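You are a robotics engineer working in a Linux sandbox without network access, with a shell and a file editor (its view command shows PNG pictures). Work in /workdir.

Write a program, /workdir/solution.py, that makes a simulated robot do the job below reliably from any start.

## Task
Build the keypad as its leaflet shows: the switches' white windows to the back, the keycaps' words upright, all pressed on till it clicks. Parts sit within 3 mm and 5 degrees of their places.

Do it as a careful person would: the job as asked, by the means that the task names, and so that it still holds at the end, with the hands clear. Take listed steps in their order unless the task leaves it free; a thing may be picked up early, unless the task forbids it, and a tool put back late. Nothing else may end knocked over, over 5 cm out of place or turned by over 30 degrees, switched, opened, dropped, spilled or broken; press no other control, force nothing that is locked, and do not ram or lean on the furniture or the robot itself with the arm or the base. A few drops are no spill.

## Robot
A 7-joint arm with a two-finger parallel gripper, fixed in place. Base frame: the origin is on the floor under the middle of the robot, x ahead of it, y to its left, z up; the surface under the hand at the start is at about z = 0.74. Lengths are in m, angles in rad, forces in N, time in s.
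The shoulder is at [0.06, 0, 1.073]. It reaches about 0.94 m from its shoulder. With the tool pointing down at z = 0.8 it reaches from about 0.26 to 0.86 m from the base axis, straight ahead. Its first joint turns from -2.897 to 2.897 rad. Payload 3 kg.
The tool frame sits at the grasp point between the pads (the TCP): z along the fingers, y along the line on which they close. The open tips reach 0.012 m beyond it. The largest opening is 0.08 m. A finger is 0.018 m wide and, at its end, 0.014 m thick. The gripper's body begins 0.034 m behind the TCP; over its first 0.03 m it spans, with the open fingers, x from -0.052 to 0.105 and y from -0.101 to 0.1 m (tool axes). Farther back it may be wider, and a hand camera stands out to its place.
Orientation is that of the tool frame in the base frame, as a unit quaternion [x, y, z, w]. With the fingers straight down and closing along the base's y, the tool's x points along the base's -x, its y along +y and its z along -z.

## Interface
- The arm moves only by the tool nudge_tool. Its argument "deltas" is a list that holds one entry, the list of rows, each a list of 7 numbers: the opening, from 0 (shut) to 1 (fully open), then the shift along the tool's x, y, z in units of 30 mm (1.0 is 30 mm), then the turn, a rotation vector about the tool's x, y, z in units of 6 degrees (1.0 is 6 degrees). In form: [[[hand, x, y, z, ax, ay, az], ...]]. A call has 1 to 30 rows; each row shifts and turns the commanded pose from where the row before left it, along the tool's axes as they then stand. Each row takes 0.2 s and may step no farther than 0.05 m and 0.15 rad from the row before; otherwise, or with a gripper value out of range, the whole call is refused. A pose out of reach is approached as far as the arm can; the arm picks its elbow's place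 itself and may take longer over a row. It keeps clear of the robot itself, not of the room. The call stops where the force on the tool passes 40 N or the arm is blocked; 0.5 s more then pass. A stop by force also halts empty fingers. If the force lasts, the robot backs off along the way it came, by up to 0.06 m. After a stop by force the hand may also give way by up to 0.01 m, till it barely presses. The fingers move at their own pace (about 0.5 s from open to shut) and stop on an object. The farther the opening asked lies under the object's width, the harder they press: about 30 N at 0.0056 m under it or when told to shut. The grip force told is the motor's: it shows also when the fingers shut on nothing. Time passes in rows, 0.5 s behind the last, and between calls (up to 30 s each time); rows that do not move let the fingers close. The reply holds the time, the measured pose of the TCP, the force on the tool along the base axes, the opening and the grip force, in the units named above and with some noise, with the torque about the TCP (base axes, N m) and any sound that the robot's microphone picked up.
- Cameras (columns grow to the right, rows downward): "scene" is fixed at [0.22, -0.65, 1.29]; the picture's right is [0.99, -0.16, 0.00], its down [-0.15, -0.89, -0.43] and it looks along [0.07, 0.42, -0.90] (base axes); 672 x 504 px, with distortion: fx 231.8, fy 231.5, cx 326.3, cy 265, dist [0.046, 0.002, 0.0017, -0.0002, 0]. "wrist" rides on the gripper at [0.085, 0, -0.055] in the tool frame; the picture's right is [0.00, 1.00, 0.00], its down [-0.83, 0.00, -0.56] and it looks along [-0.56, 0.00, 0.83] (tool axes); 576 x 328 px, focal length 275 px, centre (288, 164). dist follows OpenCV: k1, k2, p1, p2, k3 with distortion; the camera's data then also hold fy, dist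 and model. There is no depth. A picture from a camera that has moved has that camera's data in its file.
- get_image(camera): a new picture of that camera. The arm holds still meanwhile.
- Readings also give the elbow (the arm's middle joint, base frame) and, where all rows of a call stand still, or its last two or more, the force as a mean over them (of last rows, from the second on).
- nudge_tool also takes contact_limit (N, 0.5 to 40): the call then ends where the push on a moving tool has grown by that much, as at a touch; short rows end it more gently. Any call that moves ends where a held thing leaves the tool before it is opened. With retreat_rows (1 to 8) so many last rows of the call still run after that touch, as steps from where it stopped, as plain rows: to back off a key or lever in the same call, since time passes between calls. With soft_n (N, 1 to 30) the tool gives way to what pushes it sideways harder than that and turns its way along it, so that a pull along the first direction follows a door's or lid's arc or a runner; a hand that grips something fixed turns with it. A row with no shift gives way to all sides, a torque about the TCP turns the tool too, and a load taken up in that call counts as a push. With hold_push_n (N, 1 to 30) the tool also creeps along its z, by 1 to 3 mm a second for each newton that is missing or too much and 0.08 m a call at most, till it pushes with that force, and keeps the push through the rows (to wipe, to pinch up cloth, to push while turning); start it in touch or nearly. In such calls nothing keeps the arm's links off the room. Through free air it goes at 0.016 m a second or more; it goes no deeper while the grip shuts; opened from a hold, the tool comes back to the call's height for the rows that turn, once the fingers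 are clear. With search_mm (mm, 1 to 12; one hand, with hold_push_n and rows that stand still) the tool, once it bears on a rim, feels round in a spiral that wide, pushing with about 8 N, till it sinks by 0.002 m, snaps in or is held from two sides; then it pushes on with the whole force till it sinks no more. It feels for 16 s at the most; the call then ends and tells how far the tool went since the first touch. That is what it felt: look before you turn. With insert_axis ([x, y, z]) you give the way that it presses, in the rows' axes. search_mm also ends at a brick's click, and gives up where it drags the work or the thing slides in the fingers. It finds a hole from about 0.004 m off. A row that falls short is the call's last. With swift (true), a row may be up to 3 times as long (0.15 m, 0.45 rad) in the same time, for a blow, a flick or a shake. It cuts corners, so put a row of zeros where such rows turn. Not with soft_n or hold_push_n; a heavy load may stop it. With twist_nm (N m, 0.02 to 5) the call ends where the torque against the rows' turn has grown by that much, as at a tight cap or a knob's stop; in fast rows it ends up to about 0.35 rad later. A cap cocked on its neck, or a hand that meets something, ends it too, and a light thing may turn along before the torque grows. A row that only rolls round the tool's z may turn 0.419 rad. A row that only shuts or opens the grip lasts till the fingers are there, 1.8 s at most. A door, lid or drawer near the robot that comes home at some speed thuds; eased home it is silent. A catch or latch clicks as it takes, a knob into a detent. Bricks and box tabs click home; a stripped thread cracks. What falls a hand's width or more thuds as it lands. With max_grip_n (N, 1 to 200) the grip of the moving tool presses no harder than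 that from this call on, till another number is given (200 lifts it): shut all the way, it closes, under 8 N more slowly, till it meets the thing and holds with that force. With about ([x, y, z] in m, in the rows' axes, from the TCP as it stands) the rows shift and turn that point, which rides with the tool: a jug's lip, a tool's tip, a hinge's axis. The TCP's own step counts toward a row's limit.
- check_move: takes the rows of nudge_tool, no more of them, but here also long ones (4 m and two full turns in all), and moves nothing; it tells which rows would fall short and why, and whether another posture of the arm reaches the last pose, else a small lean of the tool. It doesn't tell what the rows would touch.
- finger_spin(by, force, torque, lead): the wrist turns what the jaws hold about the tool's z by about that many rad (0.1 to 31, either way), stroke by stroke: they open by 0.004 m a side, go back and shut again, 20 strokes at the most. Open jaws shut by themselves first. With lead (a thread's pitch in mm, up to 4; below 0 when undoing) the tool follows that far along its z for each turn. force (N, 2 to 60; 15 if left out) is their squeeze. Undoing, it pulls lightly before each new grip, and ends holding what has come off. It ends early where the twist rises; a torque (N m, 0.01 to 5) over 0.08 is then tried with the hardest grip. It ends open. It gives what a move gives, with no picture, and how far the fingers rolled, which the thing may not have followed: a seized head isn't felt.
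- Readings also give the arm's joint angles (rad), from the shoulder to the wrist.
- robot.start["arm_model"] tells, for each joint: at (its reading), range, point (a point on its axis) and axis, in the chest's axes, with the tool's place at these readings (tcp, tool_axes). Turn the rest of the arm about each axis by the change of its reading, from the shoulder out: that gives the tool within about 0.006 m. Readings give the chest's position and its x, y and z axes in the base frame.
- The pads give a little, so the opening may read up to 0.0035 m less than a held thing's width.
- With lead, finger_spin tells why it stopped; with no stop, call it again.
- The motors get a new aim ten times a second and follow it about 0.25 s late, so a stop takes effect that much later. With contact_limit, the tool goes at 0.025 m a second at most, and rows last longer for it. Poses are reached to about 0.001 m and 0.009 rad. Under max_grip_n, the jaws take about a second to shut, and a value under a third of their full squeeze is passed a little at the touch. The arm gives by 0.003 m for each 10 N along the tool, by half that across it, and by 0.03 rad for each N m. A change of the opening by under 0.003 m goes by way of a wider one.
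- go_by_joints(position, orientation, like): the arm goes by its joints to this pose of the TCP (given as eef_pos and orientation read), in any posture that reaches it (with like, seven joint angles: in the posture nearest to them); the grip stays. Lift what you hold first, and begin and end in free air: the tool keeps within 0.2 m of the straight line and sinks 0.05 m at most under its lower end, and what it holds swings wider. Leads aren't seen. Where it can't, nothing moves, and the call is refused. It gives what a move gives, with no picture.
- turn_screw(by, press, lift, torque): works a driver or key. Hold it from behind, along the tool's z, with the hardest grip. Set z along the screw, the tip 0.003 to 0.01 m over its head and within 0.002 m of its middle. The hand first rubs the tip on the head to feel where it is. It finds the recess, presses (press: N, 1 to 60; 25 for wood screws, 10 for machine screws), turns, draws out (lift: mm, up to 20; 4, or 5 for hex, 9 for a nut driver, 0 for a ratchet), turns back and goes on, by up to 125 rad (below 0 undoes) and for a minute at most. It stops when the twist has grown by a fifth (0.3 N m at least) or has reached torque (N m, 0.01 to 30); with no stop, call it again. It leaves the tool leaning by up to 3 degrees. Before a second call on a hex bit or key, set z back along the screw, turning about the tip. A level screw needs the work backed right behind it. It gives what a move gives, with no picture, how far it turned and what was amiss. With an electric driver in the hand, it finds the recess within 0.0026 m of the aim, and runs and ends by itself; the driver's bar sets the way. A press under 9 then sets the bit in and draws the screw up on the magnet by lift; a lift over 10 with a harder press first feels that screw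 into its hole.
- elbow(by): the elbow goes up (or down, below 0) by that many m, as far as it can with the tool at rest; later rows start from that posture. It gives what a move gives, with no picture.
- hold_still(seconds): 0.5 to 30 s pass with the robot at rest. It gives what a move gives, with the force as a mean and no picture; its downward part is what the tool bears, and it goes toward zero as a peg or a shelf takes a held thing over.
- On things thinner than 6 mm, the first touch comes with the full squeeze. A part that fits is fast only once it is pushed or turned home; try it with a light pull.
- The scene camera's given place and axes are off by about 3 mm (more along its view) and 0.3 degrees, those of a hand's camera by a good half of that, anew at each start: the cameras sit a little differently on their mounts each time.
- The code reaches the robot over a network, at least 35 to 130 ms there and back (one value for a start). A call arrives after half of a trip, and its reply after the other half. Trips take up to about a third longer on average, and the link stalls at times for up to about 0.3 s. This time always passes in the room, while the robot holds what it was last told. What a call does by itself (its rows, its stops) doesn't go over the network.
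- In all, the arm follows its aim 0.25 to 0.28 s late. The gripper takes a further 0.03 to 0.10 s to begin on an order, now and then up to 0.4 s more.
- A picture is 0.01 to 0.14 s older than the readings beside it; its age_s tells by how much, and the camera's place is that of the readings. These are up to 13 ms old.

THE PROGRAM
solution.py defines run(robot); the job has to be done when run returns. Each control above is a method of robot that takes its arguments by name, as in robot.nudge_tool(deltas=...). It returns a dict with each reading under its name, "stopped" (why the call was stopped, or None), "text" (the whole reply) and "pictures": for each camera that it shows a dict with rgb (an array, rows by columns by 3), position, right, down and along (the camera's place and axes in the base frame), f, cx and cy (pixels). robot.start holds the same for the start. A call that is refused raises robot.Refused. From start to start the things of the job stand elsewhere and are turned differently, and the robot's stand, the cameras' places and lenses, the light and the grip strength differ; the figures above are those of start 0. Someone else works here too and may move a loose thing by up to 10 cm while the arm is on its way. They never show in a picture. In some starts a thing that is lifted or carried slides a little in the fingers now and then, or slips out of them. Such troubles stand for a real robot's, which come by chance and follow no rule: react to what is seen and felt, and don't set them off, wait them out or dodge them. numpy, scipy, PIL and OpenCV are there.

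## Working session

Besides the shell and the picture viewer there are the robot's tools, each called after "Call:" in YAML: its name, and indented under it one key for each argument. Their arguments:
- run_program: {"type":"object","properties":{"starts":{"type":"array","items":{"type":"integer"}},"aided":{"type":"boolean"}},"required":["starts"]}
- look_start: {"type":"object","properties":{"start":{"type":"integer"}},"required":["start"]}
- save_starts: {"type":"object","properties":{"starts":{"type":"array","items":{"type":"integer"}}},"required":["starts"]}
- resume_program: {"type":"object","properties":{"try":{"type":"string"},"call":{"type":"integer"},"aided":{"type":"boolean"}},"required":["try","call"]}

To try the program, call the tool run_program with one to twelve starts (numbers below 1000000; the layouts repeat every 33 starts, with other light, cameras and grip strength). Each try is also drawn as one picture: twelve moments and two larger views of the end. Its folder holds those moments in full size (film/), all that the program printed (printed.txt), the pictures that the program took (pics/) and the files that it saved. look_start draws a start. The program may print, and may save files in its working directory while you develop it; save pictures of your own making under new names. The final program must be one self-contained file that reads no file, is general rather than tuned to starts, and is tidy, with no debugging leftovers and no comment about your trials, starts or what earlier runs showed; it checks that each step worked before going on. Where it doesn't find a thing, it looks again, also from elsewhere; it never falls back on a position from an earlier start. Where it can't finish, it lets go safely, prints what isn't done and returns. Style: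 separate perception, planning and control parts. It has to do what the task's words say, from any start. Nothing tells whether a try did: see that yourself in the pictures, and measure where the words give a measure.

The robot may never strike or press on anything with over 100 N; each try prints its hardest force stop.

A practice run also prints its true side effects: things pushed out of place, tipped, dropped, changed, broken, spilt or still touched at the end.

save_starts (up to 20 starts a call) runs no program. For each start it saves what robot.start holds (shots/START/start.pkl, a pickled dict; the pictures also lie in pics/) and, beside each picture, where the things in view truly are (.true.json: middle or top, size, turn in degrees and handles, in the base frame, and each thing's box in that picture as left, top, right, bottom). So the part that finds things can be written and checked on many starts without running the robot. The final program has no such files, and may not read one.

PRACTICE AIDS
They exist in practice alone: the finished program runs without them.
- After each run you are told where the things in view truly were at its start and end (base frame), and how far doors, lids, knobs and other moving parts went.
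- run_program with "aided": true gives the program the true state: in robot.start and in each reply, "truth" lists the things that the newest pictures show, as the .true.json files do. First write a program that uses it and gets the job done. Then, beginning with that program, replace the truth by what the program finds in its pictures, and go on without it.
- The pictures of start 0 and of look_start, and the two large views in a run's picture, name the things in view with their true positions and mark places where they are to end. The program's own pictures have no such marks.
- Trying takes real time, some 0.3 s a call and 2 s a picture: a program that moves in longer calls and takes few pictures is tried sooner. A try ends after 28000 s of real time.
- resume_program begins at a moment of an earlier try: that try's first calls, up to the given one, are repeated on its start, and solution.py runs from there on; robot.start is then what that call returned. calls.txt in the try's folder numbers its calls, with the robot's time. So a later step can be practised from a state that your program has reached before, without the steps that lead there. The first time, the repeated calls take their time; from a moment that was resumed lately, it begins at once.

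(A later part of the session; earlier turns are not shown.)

```bash
cd /workdir; ls; wc -l src/*.py; cat src/60_job.py
```

```text
bak
dev
pics
runs
shots
solution.py
src
start0
   21 src/00_head.py
  173 src/10_geom.py
  173 src/20_product.py
  222 src/30_see.py
   49 src/31_find.py
  252 src/32_parts.py
   93 src/40_kin.py
  254 src/41_plan.py
   51 src/42_place.py
  126 src/50_arm.py
  201 src/55_scout.py
  264 src/60_job.py
 1879 total


@dataclass
class Held:
    kind: Kind
    hold: Hold
    grip: np.ndarray                  # the tool in the hold's frame

    @property
    def part(self):
        """The part's pose in the tool's frame."""
        return inverse(self.hold.frame @ self.grip)

    @property
    def corners(self):
        return apply(self.part, self.kind.shape.corners)


class Fitter:
    """Picks parts up, sets them down and presses them home."""

    PUSH, ROOM = 6.0, 6 * MM

    def __init__(self, arm, scout):
        self.arm, self.scout, self.kinematics = arm, scout, arm.kinematics
        self.held = None
        self.failed_grasps = []
        self.retake = False               # whether the part in the next seat has to come out again

    @property
    def place(self):
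        return self.scout.place

    def carry(self, target):
        self.arm.travel(self.place.airspace(), target, self.held.corners)
        self.check_grip()

    def check_grip(self):
        hold = self.held.hold
        least, most = -2 if 4 * MM < hold.length < 20 * MM else -3.2, 0.8 if len(hold.tips) else 3
        if not least * MM < self.arm.width - hold.width < most * MM:
            raise Mishap(f"the fingers do not hold the {self.held.kind.name} as they should")

    def pick(self, sighting, grasp):
        arm, kind, pose = self.arm, sighting.kind, sighting.fit.pose
        up = unit(Z - grasp.tool[:3, 1] * grasp.tool[2, 1])
        arm.open_to(grasp.opening)
        arm.travel(self.place.airspace(), shifted(grasp.tool, 28 * MM * up))
        view = arm.picture()
        again = fit_shape(kind.shape, pose, [view], (3, 2, 1.5), np.repeat([0.5 * MM, 0.02], 3))
        if again.score + share_shown(kind, again.pose, [view]) / 2 < 0.4 or np.linalg.norm(again.pose[:3, 3] - pose[:3, 3]) > 2.5 * MM:
            raise Mishap(f"the {kind.name} is no longer as it was seen")
        freedom = LEVEL if tilt_of(pose) < 0.01 * DEG else RIGID
        pose, seen = fit_shape(kind.shape, pose, [*sighting.views, view], (2, 1.5), freedom).pose, pose
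        tool = pose @ inverse(seen) @ grasp.tool
        self.failed_grasps.append(tool)
        arm.through([shifted(tool, 20 * MM * up)], rest=1)
        if not arm.feel_to(tool, 3) and np.linalg.norm(arm.pose[:3, 3] - tool[:3, 3]) > 1 * MM:
            raise Mishap(f"the fingers met something beside the {kind.name}")
        arm.settle(tool, 0.5 * MM, 3)
        arm.set_opening(0, max_grip_n=20 if kind.small else 30)
        off = (inverse(pose @ grasp.hold.frame) @ arm.pose)[:3, 3] - (inverse(pose @ grasp.hold.frame) @ tool)[:3, 3]
        self.held = Held(kind, grasp.hold, shifted(grasp.grip, off * (1, 0, 1)))
        self.check_grip()
        arm.move_by(25 * MM * up, 6 * MM)
        self.check_grip()
        self.failed_grasps.clear()

    def let_go(self):
        self.arm.set_opening(self.arm.width + self.ROOM)
        self.held = None
        self.arm.move_by(25 * MM * Z, 6 * MM)

    def set_down(self, prise=False):
        """Lays the held part on free bench; a board can then be prised off a plate in which its socket has caught."""
        arm, held = self.arm, self.held
        tool = plan_set_down(self.kinematics, self.place.obstacles(), held.kind, held.hold, held.grip, prise)
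        if tool is None:
            raise Mishap(f"there is no free place for the {held.kind.name}")
        arm.travel(self.place.airspace(), shifted(tool, 12 * MM * Z), held.corners)
        spare = apply(tool, hand_points(held.hold.width))[:, 2].min() - BENCH - 0.8 * MM
        arm.feel_to(shifted(tool, (2 * MM if prise else -min(spare, 3 * MM)) * Z), 2)
        if prise:
            levers = [arm.aim @ prising(held.hold, held.grip, share) for share in np.linspace(0, 1, 9)]
            arm.through(levers + [shifted(pose, 6 * MM * Z) for pose in levers[::-1]], swing=0.04)
        self.scout.expect(held.kind, (arm.pose @ held.part)[:3, 3])
        self.let_go()

    def drag(self, sighting):
        arm, kind, pose = self.arm, sighting.kind, sighting.fit.pose
        way = plan_drag(self.kinematics, self.place.obstacles(LOW_CLUTTER), kind, pose)
        if way is None:
            raise Mishap(f"the fingers cannot get at the {kind.name}")
        start, end = way
        arm.open_to(0)
        arm.travel(self.place.airspace(), shifted(start, 10 * MM * Z))
        arm.feel_to(shifted(start, -3 * MM * Z), 2)
        arm.move_by(end[:3, 3] - start[:3, 3], 2 * MM, hold_push_n=3 if kind.small else 6)
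        arm.move_by(25 * MM * Z, 6 * MM)
        self.scout.expect(kind, pose[:3, 3] + end[:3, 3] - start[:3, 3])
        self.failed_grasps.clear()

    def regard_held(self, view):
        """Brings the grip up to date; returns whether the part still sits fit for mounting."""
        held = self.held
        freedom = np.array([1, 1e-3, 1e-5, 1e-3, 1e-3, 1e-3] if held.kind.small else [1, 3e-4, 1, 0.01, 1, 2e-3])
        frame = view.tool @ inverse(held.grip)
        fit = fit_shape(held.kind.shape, frame, [view], (4, 3, 2, 1.5), freedom)
        if held.kind.small:
            slip = step_between(frame, fit.pose)[0]
            held.grip = shifted(held.grip, -slip / 2 * X)         # one view cannot tell a slip along the pads from one down them
            return fit.score > 0.25 and abs(slip) < 3 * MM
        held.grip = inverse(fit.pose) @ view.tool
        return fit.score > 0.4

    def insert(self, step):
        """Takes the held part to its seat and puts it in; returns False if it has to be taken anew."""
        arm, place, held, kind = self.arm, self.place, self.held, step.kind
        seated = place.seat(step) @ held.grip
        self.carry(plan_last_look(place.keypad, seated, kind.small))
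        view = arm.picture()
        if not self.scout.follow_keypad([view], place.done, 0 if kind.small else 2.5 * MM, [(kind.shape, view.tool @ held.part)]):
            raise Mishap("the keypad is no longer where it was")
        if not self.regard_held(view):
            return False
        seated = place.seat(step) @ held.grip
        self.carry(shifted(seated, (kind.entry + 7 * MM) * Z))
        for height, within in ((4.5 * MM, 1 * MM), (1.5 * MM, 0.6 * MM)):
            hover = shifted(seated, (kind.entry + height) * Z)
            arm.through([hover], 2 * MM, rest=2)
            arm.settle(hover, within, 3)
        arm.steps([STILL] * 3)
        arm.sounds, unloaded = "", arm.force
        entered = lambda: arm.clicked or arm.pose[2, 3] - seated[2, 3] < max(kind.entry - 2.2 * MM, 1 * MM)
        self.creep(seated, unloaded, 3.0, entered)
        if not entered():
            arm.steps([STILL] * 3, hold_push_n=self.PUSH, search_mm=3)
        if not entered():
            arm.move_by(20 * MM * Z)
            return False
        self.creep(seated, unloaded, self.PUSH, lambda: arm.clicked)
        self.let_go()
        return True

    def creep(self, seated, unloaded, push, done):
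        """Lowers the held part in small steps, giving way to side forces, till it bears with a push or is done."""
        arm = self.arm
        for _ in range(25):
            left, force = arm.pose[2, 3] - seated[2, 3], arm.force - unloaded
            across = np.hypot(*force[:2])
            if done() or force[2] > push + min(0.7 * across, push) or left < -2.5 * MM:
                return
            sideways = force * (1, 1, 0) * 0.15 * MM * ramp(across, 0.7, 1.5)
            down = np.clip((push + 1 - force[2]) * 0.25 * MM, 0.4 * MM, 1.5 * MM if left > 3 * MM else 0.8 * MM)
            arm.move_by(sideways - down * Z, rest=2)

    def press(self, step):
        """Presses on a part in its seat with the shut fingertips."""
        arm, seat = self.arm, self.place.seat(step)
        tools = np.array([seat @ pose_of(step.kind.crown + TIP * Z, tool_down(facing)) for facing in (0, np.pi)])
        tool = tools[self.kinematics.solve(tools)[1].argmax()]
        arm.open_to(0)
        arm.travel(self.place.airspace(), shifted(tool, 12 * MM * Z))
        arm.feel_to(shifted(tool, -3 * MM * Z), 2)
        arm.steps([STILL] * 8, hold_push_n=1.5 * self.PUSH)
        arm.move_by(25 * MM * Z, 6 * MM)

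    def secure(self, step):
        """Makes sure that the part just put in is home, and presses it if it has not clicked or stands proud."""
        count = self.place.done + 1
        rise = self.scout.inspect([step], count)[0]
        if rise < 6 * MM and (rise > SEAT_PLAY or not self.arm.clicked and step.kind is not BOARD_KIND):
            self.press(step)
            rise = self.scout.inspect([step], count)[0]
            self.retake = rise > SEAT_PLAY
        if rise > (3 * MM if self.arm.clicked else SEAT_PLAY):
            raise Mishap(f"the {step.kind.name} does not show in its seat")
        self.retake = False
        self.scout.note_progress()

    def choose_grasp(self, step, pose):
        grasps = (plan_grasp(self.kinematics, self.place.obstacles(clutter), step.kind, pose, self.place.seat(step), self.failed_grasps)
                  for clutter in (CLUTTER_HEIGHT, LOW_CLUTTER))
        return next(filter(None, grasps), None)

    def mount(self, step):
        """Finds a part, takes it anew till it is held the right way, and puts it in its seat."""
        retake, self.retake = self.retake, False
        if not retake and self.scout.shows_in_seat(step):
            self.arm.sounds, self.retake = "", True
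            return self.secure(step)
        for _ in range(8):
            sighting = self.scout.find(step.kind)
            grasp = self.choose_grasp(step, sighting.fit.pose)
            if grasp is None:
                self.drag(sighting)
                continue
            self.pick(sighting, grasp)
            caught = step.kind is BOARD_KIND and self.arm.weigh() > BOARD_WEIGHT + PLATE_WEIGHT / 2
            if grasp.mounts and not caught and self.insert(step):
                return self.secure(step)
            self.set_down(prise=caught)
        raise Mishap(f"the {step.kind.name} does not come to lie right")

    def finish(self):
        """Checks the keycaps and knobs once more, and presses those that stand proud."""
        topmost = [step for step in STEPS if step.kind.word or step.kind is KNOB_KIND]
        amiss = [(step, rise) for step, rise in zip(topmost, self.scout.inspect(topmost, len(STEPS))) if rise > 3 * MM]
        for step, rise in amiss:
            if rise < 6 * MM:
                self.press(step)
        if amiss:
            raise Mishap("not seen in place: " + ", ".join(step.name for step, _ in amiss))

    def empty_hand(self):
        """Gets the hand empty and clear after a mishap."""
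        arm = self.arm
        arm.steps([STILL] * 4)
        if self.held and arm.width > 3 * MM and arm.pose[2, 3] > BENCH + 0.04:
            with suppress(Mishap):
                return self.set_down()
            if arm.width > 3 * MM:
                arm.feel_to(shifted(arm.pose, (BENCH + TIP - arm.pose[2, 3]) * Z), 2)
        if self.held:
            self.let_go()
        else:
            arm.move_by(25 * MM * Z, 6 * MM)


# ======================================================================================
# The job
# ======================================================================================

def attempt(action, fitter, tries):
    """Does something, with a fresh look round after each mishap; returns whether it came off."""
    for again in range(tries):
        try:
            if again and fitter.scout.tidy:
                fitter.scout.survey()
            action()
            return True
        except Mishap as mishap:
            print(f"Trouble: {mishap}.")
            with suppress(Mishap):
                fitter.empty_hand()
    return False


def assemble(fitter):
    """Goes through the steps; returns the names of what is not done."""
    if not attempt(fitter.scout.get_bearings, fitter, 4):
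        return [step.name for step in STEPS]
    for index, step in enumerate(STEPS):
        if not attempt(partial(fitter.mount, step), fitter, 10):
            return [step.name for step in STEPS[index:]]
    return [] if attempt(fitter.finish, fitter, 2) else ["the last check"]


def run(robot):
    arm = Arm(robot)
    left = assemble(Fitter(arm, Scout(arm)))
    with suppress(Mishap):
        arm.move_by(0.06 * Z, 0.03)
    print("Not done: " + ", ".join(left) if left else "The keypad is built.")
```

```bash
cd /workdir; cat src/00_head.py src/20_product.py src/50_arm.py
```

```text
"""Assembles the keypad of the leaflet: board, plate, seven switches, seven keycaps, two knobs.

The file has five parts: geometry, the product, perception, planning and control; the job at
its end ties them together. Lengths are in m and angles in rad unless a name says otherwise.
A pose is a 4 x 4 matrix. In the keypad's frame x points right, y to the back and z up.
"""
import itertools
from contextlib import suppress
from dataclasses import dataclass
from functools import cache, cached_property, partial, reduce

import cv2
import numpy as np
from scipy import ndimage
from scipy.spatial.transform import Rotation

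MM = 1e-3
DEG = np.pi / 180
X, Y, Z = np.eye(3)



# ======================================================================================
# The product and the hand
# ======================================================================================

STUDS = [(-69, -19), (-69, 19), (69, -23), (69, 23)]
SHAFTS = [(46, 16), (46, -16)]
# A finger does not fit between the two rows. So the keys go on in zigzag from the left, each held
# by its right half, where the other row is still empty.
KEYS = {"red": (-54, -16), "white": (-43, 16), "green": (-32, -16), "purple": (-21, 16),
        "yellow": (-10, -16), "orange": (1, 16), "blue": (12, -16)}

BENCH = 0.74
BASE_HEIGHT, TRAY_HEIGHT, RAIL_HEIGHT = 12 * MM, 6 * MM, 12 * MM
CLUTTER_HEIGHT, LOW_CLUTTER = 26 * MM, 10 * MM       # a safe guess and a bold one at the height of unknown things
BASE = Shape([Solid("base", rounded(162.5, 70.3, 5.7), 0), Solid("stripe", square(136, 4.1, (0, -33.1)), 0.2)]
             + [Solid("brass", circle(7, at, 12), 0, 8) for at in STUDS]
             + [Solid("stud", circle(4, at, 12), 8, 15.6) for at in STUDS]
             + [Solid("stud", circle(4, at, 12), 15.6, 19.5, circle(1.9, at, 12)) for at in STUDS], 1.5)
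BOARD = Shape([Solid("green", square(150, 58), -1.6, 0), Solid("socket", square(7.5, 9, (-71, 0)), -4.8, -1.6)]
              + [Solid("bare", circle(4.4, at, 12), 0) for at in STUDS]
              + [Solid("bare", circle(4.8, at, 12), 0) for at in KEYS.values()]
              + [Solid("gold", circle(2.2, np.add(at, pad), 8), 0)
                 for at in KEYS.values() for pad in ((-3.8, 3.8), (2.5, 5.0))]
              + [Solid("encoder", square(12, at=at), 0, 5.5) for at in SHAFTS]
              + [Solid("shaft", circle(6, at, 12), 5.5, 19) for at in SHAFTS], 1.5)
PLATE = Shape([Solid("steel", square(150, 58), 0), Solid("feet", square(130, 40), -5, -4)]
              + [Solid("hole", circle(4.4, at, 12), 0.02) for at in STUDS]
              + [Solid("hole", square(14, at=at), 0.02) for at in [*KEYS.values(), *SHAFTS]], 1.5)
BOARD_WEIGHT, PLATE_WEIGHT = 0.22, 0.45               # in N
SOCKET_END = np.array([-75, 0, -1.6]) * MM            # the board's edge under which its socket stands out
SWITCH = Shape([Solid("black", circle(3.8, count=8), -9.25, -5.95),
                Solid("black", square(13.7), -5.95, -0.95),
                Solid("black", square(15.6), -0.95, 1.55),
                Solid("black", square(15.6), 1.55, 5.5, square(12.1)),
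                Solid("teal", square(7.2, 6.6), 5.5, 5.7),
                Solid("teal", square(4, 1.3), 5.7, 9.25), Solid("teal", square(1.3, 4), 5.7, 9.25),
                Solid("white", square(8.1, 3.2, (0, 5)), 4.5, 5.65)], 0.8)
CAP = Shape([Solid("side", square(18), -5.5, -1), Solid("side", square(18), -1, 5.5, square(13.8)),
             Solid("top", square(13.8), 5.5)], 0.8)
KNOB = Shape([Solid("knurl", circle(20.2, count=24), -8, 7),
              Solid("knurl", circle(20.2, count=24), 7, 8, circle(18, count=24)),
              Solid("white", circle(18, count=24), 8)], 0.8)
WORDS = dict(zip(KEYS, ("ERASE", "COPY", "WRITE", "TEST", "CHECK", "HALT", "EJECT")))
DARK_WORDS = ("COPY", "HALT", "CHECK")
WORD_LENGTH, CAP_TOP = 11.3 * MM, 5.5 * MM


class Hold:
    """Two opposite faces of a part by which the pads can take it (given in mm).

    The pads close along the y of its frame. With levels for the fingertips and places along its x,
    the best first, it serves to mount the part; without them, only to move or right it.
    """

    def __init__(self, width, length, low, high, tips=(), places=(0,), yaw=0.0, at=(0, 0), deepest=-np.inf):
        self.frame = pose_of(np.r_[at, 0] * MM, turn(Z * yaw * DEG))
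        self.width, self.length, self.deepest = width * MM, length * MM, deepest * MM
        self.tips, self.places = np.array(tips) * MM, np.array(places) * MM
        self.middle = Z * (low + high) / 2 * MM
        self.face = np.array([(u, 0, z) for u in np.arange(0.5 - length / 2, length / 2)
                              for z in np.arange(low + 0.25, high, 0.5)]) * MM - self.middle


@dataclass(eq=False)
class Kind:
    """A sort of part: how it looks, how it may lie, how it is held and how it goes in."""
    name: str
    shape: Shape
    looks: dict                       # its materials, each with the likeness that it shows and a weight
    holds: list
    radius: float
    folds: int                        # in how many turns about its z its outline is the same
    entry: float                      # how far above its seat it meets the rim, stud or shaft
    rests: dict                       # tilts in degrees at which it may be set down, and their costs
    word: str = ""
    double: "Kind" = None             # another part that can be mistaken for it

    @property
    def small(self):
        return self.radius < 0.02

    @cached_property
    def envelope(self):
        """A shape that holds it however it is turned."""
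        reach = 1.5 * self.radius / MM
        return Shape([Solid("air", circle(2 * reach), -reach, reach)], 20)

    @property
    def crown(self):
        """The point on which to press it."""
        return np.array([0 if self.small else 29 * MM, 0, self.shape.corners[:, 2].max() if self.small else 0])


BOARD_KIND = Kind("board", BOARD, {"green": ("green", 1), "encoder": ("not green", 2), "shaft": ("not green", 2)},
                  [Hold(58, 130, -1.6, 0, tips=(-3.2, -2.6, -2), places=(0, -12, 12, -24, 24, -36, 36))]
                  + [Hold(6, 3, 7, 19, yaw=yaw, at=at, deepest=6.5) for at in SHAFTS for yaw in range(0, 180, 30)],
                  radius=60 * MM, folds=2, entry=11.5 * MM, rests={0: 0})
PLATE_KIND = Kind("plate", PLATE, {"steel": ("steel", 1), "hole": ("not steel", 1)},
                  [Hold(58, 130, -2, 0, tips=(-3.2, -2.6, -2), places=(0, -12, 12, -24, 24, -36, 36))],
                  radius=60 * MM, folds=2, entry=9.5 * MM, rests={0: 0})
SWITCH_KIND = Kind("switch", SWITCH, {"black": ("black", 1), "teal": ("teal", 2), "white": ("window", 2)},
                   [Hold(15.6, 15, -1, 1.5, tips=[-0.2], places=[7.7]), Hold(15.6, 15, -1, 1.5, yaw=90)],
                   radius=10 * MM, folds=4, entry=5 * MM, rests={0: 0, 33.5: 3, 42: 3.5, 78: 8, 90: 8.5, 118: 11})
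TOPPLING = {0: 0, 12: 0.8, 24: 1.6, 36: 2.5, 42: 3, 90: 9, 108: 9.5, 120: 10.5}
KNOB_KIND = Kind("knob", KNOB, {"white": ("white", 1), "knurl": ("knurl", 0.5)},
                 [Hold(20.2, 3, -8, 7, tips=(3, 4), yaw=yaw) for yaw in range(0, 180, 30)],
                 radius=11 * MM, folds=24, entry=9.3 * MM, rests=TOPPLING)
CAP_KINDS = {colour: Kind(colour + " keycap", CAP, {"side": (colour, 1), "top": (colour, 1)},
                          [Hold(18, 18, -5.5, -1, tips=(-4, -3.4, -2.8), places=[8.3]), Hold(18, 18, -5.5, -1, yaw=90)],
                          radius=10 * MM, folds=4, entry=2.5 * MM, rests=TOPPLING, word=word,
                          double=KNOB_KIND if colour == "white" else None)
             for colour, word in WORDS.items()}


class Step:
    """A part and its seat in the keypad's frame (given in mm)."""

    def __init__(self, name, kind, at, height, yaw=0.0):
        self.name, self.kind = name, kind
        self.seat = pose_of(np.r_[at, height] * MM, turn(Z * yaw * DEG))


STEPS = ([Step("board", BOARD_KIND, (0, 0), 9.6), Step("plate", PLATE_KIND, (0, 0), 14.3)]
         + [Step(f"switch for the {colour} key", SWITCH_KIND, at, 15.25) for colour, at in KEYS.items()]
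         + [Step(f"{colour} keycap", CAP_KINDS[colour], at, 27.15) for colour, at in KEYS.items()]
         + [Step("front knob", KNOB_KIND, SHAFTS[1], 27, yaw=-30), Step("back knob", KNOB_KIND, SHAFTS[0], 27, yaw=90)])
SEAT_PLAY = 1.9 * MM


@cache
def keypad_shape(count):
    """The keypad after so many steps."""
    return Shape(BASE.solids + [solid.moved(step.seat[:3, 3]) for step in STEPS[:count] for solid in step.kind.shape.solids
                                if count < 2 or solid.material not in ("bare", "gold", "socket", "feet")], 1.2)


LEAFLET = Shape([Solid("paper", square(420, 203, (0, 98.5)), 10, 265, square(420, 56, (0, 172)))], 6)
LEAFLET_SLOPE = np.tan(60 * DEG)

CAMERA_AXIS = unit(np.array([-0.5624, 0, 0.8269]))
GIVEN_MOUNT = pose_of((0.085, 0, -0.055), np.array([Y, np.cross(CAMERA_AXIS, Y), CAMERA_AXIS]).T)
FULL_OPENING = 0.08


def finger_shape(opening):
    gap = opening / MM / 2
    return Shape([solid for side in (1, -1) for solid in (
        Solid("finger", square(18, 16, (0, side * (gap + 8))), -8, 9.5, square(18, 14.5, (0, side * (gap + 7.25)))),
        Solid("finger", square(21, 16, (0, side * (gap + 19))), -40, -7, square(18, 9, (0, side * (gap + 12)))))], 4)


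def box_points(xs, ys, zs, spacing):
    """Points through a box that is given by its bounds in mm."""
    ranges = [np.linspace(low, high, int((high - low) / spacing) + 2) for low, high in (xs, ys, zs)]
    return np.stack(np.meshgrid(*ranges), -1).reshape(-1, 3) * MM


TIP, PAD_WIDTH, FINGER_THICKNESS = 12.3 * MM, 18 * MM, 14.3 * MM
HAND_POINTS = np.vstack([box_points((-50, 37), (-95, 95), (-32.1, -32), 12), box_points((-52, 40), (-102, 102), (-90, -47), 50),
                         box_points((62, 77), (-27, 27), (-34.1, -34), 12), box_points((92, 107), (-27, 27), (-53.1, -53), 12),
                         box_points((-65, 110), (-65, 65), (-130, -85), 70), box_points((-65, 65), (-65, 65), (-280, -180), 130)])


def hand_points(opening, shut=None):
    """Points of the hand that may touch things as the fingers go from one opening to another."""
    inner, outer = (opening if shut is None else shut) / MM / 2, opening / MM / 2
    finger = np.vstack([box_points((-9, 9), (inner, outer + FINGER_THICKNESS / MM), (TIP / MM, TIP / MM), 3),
                        box_points((-9, 9), (outer, outer + 16), (-8, 5), 9), box_points((-10, 10), (outer + 8, outer + 26), (-22, -22), 11)])
    return np.unique(np.vstack([HAND_POINTS, finger, finger * (1, -1, 1)]), axis=0)


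REST_POINTS = np.unique(hand_points(0) * (1, 0, 1), axis=0)


# ======================================================================================
# Control
# ======================================================================================

class Mishap(Exception):
    """Something did not go as planned; the step may be tried again."""


STILL = np.zeros(6)


class Arm:
    """Moves the tool and keeps the newest readings."""

    ROW_SHIFT, ROW_TURN, ROWS = 0.03, 6 * DEG, 30

    def __init__(self, robot):
        self.robot = robot
        self.kinematics = Kinematics(robot.start)
        self.camera = Camera()
        self.hand = 1.0
        self.sounds = ""
        self.take(robot.start)
        self.aim = self.pose              # the commanded pose, round which friction scatters the true one

    def call(self, control, **arguments):
        try:
            return getattr(self.robot, control)(**arguments)
        except self.robot.Refused as refusal:
            raise Mishap(f"the robot refused a call ({refusal})") from None

    def take(self, reply):
        self.pose = pose_of(reply["eef_pos"], Rotation.from_quat(reply["orientation"]).as_matrix())
        self.joints, self.width = np.array(reply["joint angles"]), reply["width"]
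        self.force = np.array(reply.get("mean force", reply["force"]))
        self.sounds += str(reply.get("heard", ""))
        return reply

    @property
    def clicked(self):
        """Whether something has snapped home since the sounds were cleared, and not come off again."""
        return self.sounds.rfind("snap") > self.sounds.rfind("pop")

    def steps(self, steps, **options):
        """Makes steps in the tool's own axes; returns whether none was stopped."""
        for first in range(0, len(steps), self.ROWS):
            chunk = np.array(steps[first:first + self.ROWS])
            rows = np.c_[np.full(len(chunk), self.hand), chunk[:, :3] / self.ROW_SHIFT, chunk[:, 3:] / self.ROW_TURN]
            stopped = self.take(self.call("nudge_tool", deltas=[rows.tolist()], **options))["stopped"]
            self.aim = self.pose if stopped or "hold_push_n" in options else reduce(stepped, chunk, self.aim)
            if stopped:
                return False
            if np.linalg.norm(self.force) < 1.5:
                lag = step_between(self.aim, self.pose)
                self.aim = stepped(self.aim, lag * (0.2 + 0.8 * ramp(np.linalg.norm(lag[:3]), 1.3 * MM, 2.5 * MM)))
        return True

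    def through(self, poses, stride=0.04, swing=0.13, rest=0, **options):
        """Goes in straight lines through poses, with one stride or one for each, then stands still for some rows."""
        steps, last = [], self.aim
        for pose, longest in zip(poses, np.broadcast_to(stride, len(poses))):
            whole = step_between(last, pose)
            count = int(max(np.linalg.norm(whole[:3]) / longest, np.linalg.norm(whole[3:]) / swing)) + 1
            path = [stepped(last, whole * k / count) for k in range(count + 1)]
            steps += [step_between(*pair) for pair in itertools.pairwise(path)]
            last = pose
        return self.steps(steps + [STILL] * rest, **options)

    def settle(self, pose, within=0.4 * MM, tries=5):
        """Corrects the last fraction of a millimetre."""
        for _ in range(tries):
            error = step_between(self.pose, pose)
            if np.abs(error[:3]).max() < within and np.abs(error[3:]).max() < within / 0.06:
                break
            self.through([pose], rest=1)

    def travel(self, relief, target, load=np.zeros((0, 3))):
        """Goes to a pose by a route that keeps the hand and its load clear of the relief."""
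        points = np.vstack([hand_points(max(self.width, self.hand * FULL_OPENING)), load])
        route = plan_route(self.kinematics, relief, self.pose, target, points)
        if route is None:
            raise Mishap("there is no free way for the arm")
        if not self.through(route, rest=2):
            raise Mishap("the arm was stopped on its way")
        self.settle(target, 3 * MM, 2)
        if np.linalg.norm(self.pose[:3, 3] - target[:3, 3]) > 6 * MM:
            raise Mishap("the arm fell short")

    def straighten(self, relief):
        """Swings the elbow back upright where it has drifted aside and there is room to do so."""
        pose = plan_straightening(self.kinematics, relief, self.pose, self.joints) if abs(self.joints[2]) > 0.55 else None
        if pose is not None:
            with suppress(Mishap):
                self.take(self.call("go_by_joints", position=pose[:3, 3].tolist(), like=self.kinematics.solve(pose)[0][0].tolist(),
                                    orientation=Rotation.from_matrix(pose[:3, :3]).as_quat().tolist()))
                self.aim = self.pose

    def feel_to(self, pose, limit):
        """Goes slowly towards a pose, slowest at the end; returns whether it got there without meeting anything."""
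        while True:
            left = np.linalg.norm(self.pose[:3, 3] - pose[:3, 3])
            brink = shifted(pose, (self.aim - pose)[:3, 3] * 6 * MM / max(left, 6 * MM))
            if self.through([brink, pose], (2.5 * MM, 1.05 * MM), contact_limit=limit):
                return True
            if np.linalg.norm(self.pose[:3, 3] - pose[:3, 3]) > left - 1 * MM or np.linalg.norm(self.force) > limit:
                return False

    def move_by(self, offset, stride=0.01, **options):
        return self.through([shifted(self.aim, offset)], stride, **options)

    def open_to(self, opening):
        """Sets the opening that the fingers take on with the next move."""
        self.hand = float(np.clip(opening / FULL_OPENING, 0, 1))

    def set_opening(self, opening, **options):
        self.open_to(opening)
        self.steps([STILL], **options)

    def weigh(self):
        self.take(self.call("hold_still", seconds=10))
        return -self.force[2]

    def picture(self):
        return View(self.call("get_image", camera="wrist")["pictures"]["wrist"], self.width, self.camera)
```

```bash
cd /workdir; cat src/55_scout.py src/42_place.py
```

```text
@dataclass
class Sighting:
    kind: Kind
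    fit: Fit
    views: list


class Scout:
    """Takes the camera round to find the keypad and the parts."""

    SURVEY = [(0.17, -0.26, 15), (-0.04, -0.26, 15), (-0.24, -0.24, 15), (-0.24, -0.02, 0), (-0.04, -0.02, 0), (0.17, -0.02, 0)]
    AROUND_KEYPAD = [(90, 10, 0.17, 25), (0, 34, 0.15, 0), (90, 40, 0.13, 0), (180, 34, 0.15, 0), (180, 10, 0.17, 25)]
    AT_KEYPAD = [(90, 38, 0.125, 0), (90, 8, 0.15, 20), (90, 22, 0.135, 0)]

    def __init__(self, arm):
        self.arm, self.kinematics = arm, arm.kinematics
        self.place = None
        self.overview, self.close_ups, self.leads = [], [], {}
        self.latest = self.tidy = None        # the keypad's pose and views of it: the newest, and those of the last finished step
        self.other_ways = itertools.cycle([(0.1, -0.08, 60), (-0.12, 0.05, 120), (0, 0.05, 90)])

    def look_from(self, pose):
        self.arm.straighten(self.place.airspace())
        self.arm.open_to(FULL_OPENING)
        self.arm.travel(self.place.airspace(), pose)
        return self.arm.picture()

    def look_at(self, target, facing, slant, height, pitch=0.0):
        """A view of a target from as near to a facing (against the keypad's x) as the arm manages; all angles in degrees."""
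        facings = heading(self.place.keypad[:3, 0]) + (facing + np.array([0, 15, -15, 30, -30, 50, -50, 75, -75])) * DEG
        poses = np.array([viewpoint(target, facing, slant * DEG, height, pitch * DEG) for facing in facings])
        good = self.kinematics.solve(poses)[1] & (self.place.airspace().gaps(poses, hand_points(FULL_OPENING)) > 0)
        return [self.look_from(poses[good.argmax()])] if good.any() else []

    def seek_keypad(self, shape):
        """Sweeps the bench from high above till the keypad shows."""
        bearing, best = self.kinematics.polar(self.arm.pose)[0], Fit(np.eye(4))
        for distance, height in ((0.42, 1.02), (0.34, 1.02), (0.52, 1.06)):
            for trial in sorted(np.arange(-60, 61, 30) * DEG, key=lambda trial: abs(trial - 0.6 * bearing)):
                self.arm.through(self.kinematics.sweep(self.arm.pose, self.kinematics.from_polar(trial, distance, height, 0, 0, 0)), rest=3)
                fit = find_base(self.arm.picture(), shape)
                if fit.score > best.score and np.hypot(*fit.pose[:2, 3]) < 0.85:
                    best = fit
                if best.score > 0.62:
                    return best.pose
            if best.score > 0.5:
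                return best.pose
        raise Mishap("the keypad's base is not to be seen")

    def look_over(self, right=0.0, back=0.0, facing=90):
        """Takes a new overview of the bench."""
        self.overview = [view for x, y, pitch in self.SURVEY
                         for view in self.look_at(apply(self.place.frame, (x + right, y + back, 0)), facing, 0, 0.29, pitch)]
        self.leads = {}

    def look_at_keypad(self, specs):
        return [view for spec in specs for view in self.look_at(self.place.keypad[:3, 3], *spec)]

    def get_bearings(self):
        """Finds the base, calibrates the camera on it and surveys the bench."""
        camera = self.arm.camera
        camera.mount = GIVEN_MOUNT
        self.place = Workplace(self.seek_keypad(BASE))
        views = self.look_at_keypad(self.AROUND_KEYPAD)
        fit = refind(BASE, self.place.keypad, views, np.repeat([2 * MM, 3e-3], 3)) if views else Fit(None)
        if fit.score < 0.55:
            raise Mishap("the base does not show where it was seen")
        place = self.place = Workplace(fit.pose)
        self.look_over()
        camera.note_colours(self.overview[:3], self.overview[-3:])
        place.note_floor(self.overview, place.bounds, 0)
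        place.note_tall(find_leaflet(self.overview[3:], place.frame))
        self.take_stock()
        self.tidy = self.latest

    def take_stock(self):
        """Checks where the keypad is, and marks what is known in the newest views."""
        place = self.place
        views = self.look_at_keypad(self.AT_KEYPAD[:2])
        if not self.follow_keypad(views, place.done):
            self.regain_keypad(views)
            views = self.look_at_keypad(self.AT_KEYPAD[:2])
        for view in self.overview:
            view.ignored = view.covered(place.fixtures)
        self.latest, self.close_ups = (place.keypad, views), []
        if self.tidy:
            for view, earlier in zip(views, self.tidy[1]):
                view.ignored = ~changes(view, place.keypad, earlier, self.tidy[0])
                self.close_ups.append(view)

    def survey(self, *way):
        self.look_over(*way)
        self.take_stock()
        self.place.note_floor(self.overview, self.place.bounds, 0)

    def note_progress(self):
        self.place.done += 1
        if not STEPS[self.place.done - 1].kind.small:
            with suppress(Mishap):
                self.survey()
        self.tidy, self.close_ups = self.latest, []

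    def follow_keypad(self, views, count, least_change=0.0, hiding=()):
        """Brings the pose of the keypad, so many steps on, up to date; returns whether the views show it."""
        place = self.place
        if not views:
            return False
        fit = fit_shape(keypad_shape(count), place.keypad, views, (6, 4, 3, 2, 1.5), ON_LEVEL, hiding=hiding)
        if fit.score > 0.4 and np.linalg.norm(step_between(place.keypad, fit.pose)[[0, 1, 5]] * (1, 1, 0.07)) > least_change:
            place.keypad = fit.pose
        return fit.score > 0.4

    def regain_keypad(self, views):
        """Finds the keypad again if it has been moved; if it is only covered, its pose stays."""
        place, shape = self.place, keypad_shape(self.place.done)
        rough = [fit for fit in (find_base(view, shape) for view in views + self.overview)
                 if fit.score > 0.3 and np.linalg.norm(fit.pose[:3, 3] - place.keypad[:3, 3]) < 0.2]
        for pose in [fit.pose for fit in sorted(rough, key=lambda fit: -fit.score)[:3]] + [place.keypad]:
            views = self.look_at(pose[:3, 3], *self.AT_KEYPAD[2])
            fit = refind(shape, pose, views) if views else Fit(pose)
            if fit.score > 0.48:
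                place.keypad = fit.pose
                return

    def inspect(self, steps, count):
        """Looks at the keypad, so many steps on, from more sides if in doubt; returns how far some steps' parts are from home."""
        views, rises = [], np.full(len(steps), np.inf)
        for specs in (self.AT_KEYPAD[:2], self.AT_KEYPAD[2:]):
            views += self.look_at_keypad(specs)
            if self.follow_keypad(views, count):
                rises = np.array([rise_of(step, self.place.keypad, count, views) for step in steps])
                if (rises < SEAT_PLAY).all():
                    break
        self.latest = self.place.keypad, views
        return rises

    def shows_in_seat(self, step):
        """Whether the last survey showed the next step's part standing in its seat, turned the right way."""
        fit = self.close_ups and fit_at_seat(step, self.place.keypad, self.place.done + 1, self.close_ups)
        return bool(fit) and conviction(step.kind, fit, self.close_ups) > 0.6

    def leads_for(self, kind):
        """The places, likeliest first, at which the last survey showed something like a part of this kind."""
        if kind not in self.leads:
            grid = level_grid(self.place.frame, (-0.56, 0.4), (-0.34, 0.4), kind.radius / 5)
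            found = spots(kind, self.overview, grid, np.array([6, 11, 16]) * MM)
            aside = lambda spot: ramp(apply(inverse(self.place.frame), spot)[0], 0.27, 0.31)
            ranked = sorted(((strength - 0.2 * aside(spot), spot) for strength, spot in found), key=lambda pair: -pair[0])
            self.leads[kind] = [spot for strength, spot in ranked[:sum(step.kind is kind for step in STEPS) + 3] if strength > 0.1]
        return self.leads[kind]

    def examine(self, kind, lead, close_ups=()):
        """Looks closely at a place from several sides, adding to close-ups of the keypad; a sighting if such a part lies there."""
        place, views, reach = self.place, list(close_ups), (3.5 if kind.small else 2.6) * kind.radius
        for last in (False, False, False, True)[bool(views):]:
            pose = plan_view(self.kinematics, place.airspace(), lead, kind.small, [heading(-view.tool[:3, 0]) for view in views])
            if pose is None:
                return None
            view = self.look_from(pose)
            view.ignored = view.covered(place.fixtures) & ~view.covered([(kind.envelope, pose_of(lead))] if close_ups else [])
            views.append(view)
            grid = level_grid(pose_of((*lead[:2], BENCH)), (-reach, reach), (-reach, reach), kind.radius / 10)
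            rises = lead[2] - BENCH + (np.arange(-12, 13, 2) * MM if len(views) > 1 else np.zeros(1))
            near = [(strength - 0.1 * np.hypot(*(spot - lead)[:2]) / kind.radius, spot)
                    for strength, spot in spots(kind, views, grid, np.maximum(rises, 4 * MM))]
            if not near:
                return None
            lead = max(near, key=lambda pair: pair[0])[1]
            if len(views) > 1:
                fit = locate(kind, views, lead, place.fixtures[:1])
                belief = -1 if place.is_fitted(fit.pose) else conviction(kind, fit, views)
                if belief > 1 or belief > 0.6 and last:
                    place.note_floor(views, fit.pose[:3, 3], kind.radius + 0.06, [(kind.shape, fit.pose)])
                    return Sighting(kind, fit, views)
                if belief < 0:
                    return None
        return None

    def find_stray(self, kind):
        """A sighting of a part that has come to lie on or by the keypad since the last step was done."""
        views, self.close_ups = self.close_ups, []
        grid = level_grid(pose_of((*self.place.keypad[:2, 3], BENCH), self.place.keypad[:3, :3]), (-0.12, 0.12), (-0.07, 0.07), kind.radius / 10)
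        sightings = (self.examine(kind, lead, views) for _, lead in spots(kind, views, grid, np.arange(6, 58, 3) * MM)[:2])
        return next(filter(None, sightings), None)

    def find(self, kind):
        """Follows the leads, and surveys the bench from elsewhere when they run out."""
        for again in range(3):
            if again:
                self.survey(*next(self.other_ways))
            sighting, leads = self.find_stray(kind), self.leads_for(kind)
            while leads and not sighting:
                sighting = self.examine(kind, leads.pop(0))
            if sighting:
                return sighting
        raise Mishap(f"no {kind.name} is to be seen")

    def expect(self, kind, place):
        self.leads_for(kind).insert(0, place)


class Workplace:
    """What is known of the bench: the keypad and its progress, the floor round it and what stands tall."""

    TRAVEL_LEVEL = BENCH + 55 * MM

    def __init__(self, keypad):
        self.keypad, self.done = keypad, 0
        self.frame = pose_of((*keypad[:2, 3], BENCH), keypad[:3, :3])
        self.bounds = apply(self.frame, [(-0.7, -0.36, 0), (0.6, 0.5, 0)])
        self.floor = Relief(self.frame, BENCH + CLUTTER_HEIGHT)
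        self.tall = Relief(self.frame, BENCH)
        self.leaflet = None

    @property
    def fixtures(self):
        return [(keypad_shape(self.done), self.keypad)] + [(LEAFLET, self.leaflet)] * (self.leaflet is not None)

    def seat(self, step):
        return self.keypad @ step.seat

    def is_fitted(self, pose):
        """Whether a pose is that of a small part already put in."""
        return any(step.kind.small and np.linalg.norm((self.seat(step) - pose)[:3, 3]) < 6 * MM for step in STEPS[:self.done])

    def note_floor(self, views, points, margin, without=()):
        """Brings the floor round some points up to date."""
        slices, places = self.floor.window(points, margin)
        heights = floor_heights(views, places, [*without, self.fixtures[0]])
        self.floor.heights[slices] = np.where(np.isnan(heights), self.floor.heights[slices], heights)

    def note_tall(self, leaflet):
        """Keeps the hand off the leaflet, off whatever stands in line with it, and off walls beside the bench."""
        self.leaflet = leaflet
        slices, places = self.floor.window(apply(self.frame, [(-1, -1, 0), (1, 1, 0)]), 0)
        covered = self.floor.heights > BENCH + 1 * MM
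        wide = cv2.morphologyEx(np.uint8(covered), cv2.MORPH_OPEN, np.ones((70, 70))) > 0
        behind = apply(inverse(leaflet), places)[..., 1]
        self.tall.heights[wide] = BENCH + np.maximum(behind[wide] * LEAFLET_SLOPE, 0)
        shown = np.flatnonzero((self.floor.heights < BENCH + 1 * MM).sum(1) > 30)
        self.tall.heights[:shown[0]] = self.tall.heights[shown[-1]:] = BENCH + 1
        self.tall.add(LEAFLET, leaflet, 1 * MM)

    def obstacles(self, clutter=CLUTTER_HEIGHT):
        """The relief of everything, with things of unknown height taken to be so high."""
        floor = np.where(self.floor.heights > BENCH + CLUTTER_HEIGHT - 1 * MM, BENCH + clutter, self.floor.heights)
        return self.tall.copy(floor).add(*self.fixtures[0])

    def airspace(self):
        return self.tall.copy(self.TRAVEL_LEVEL)
```

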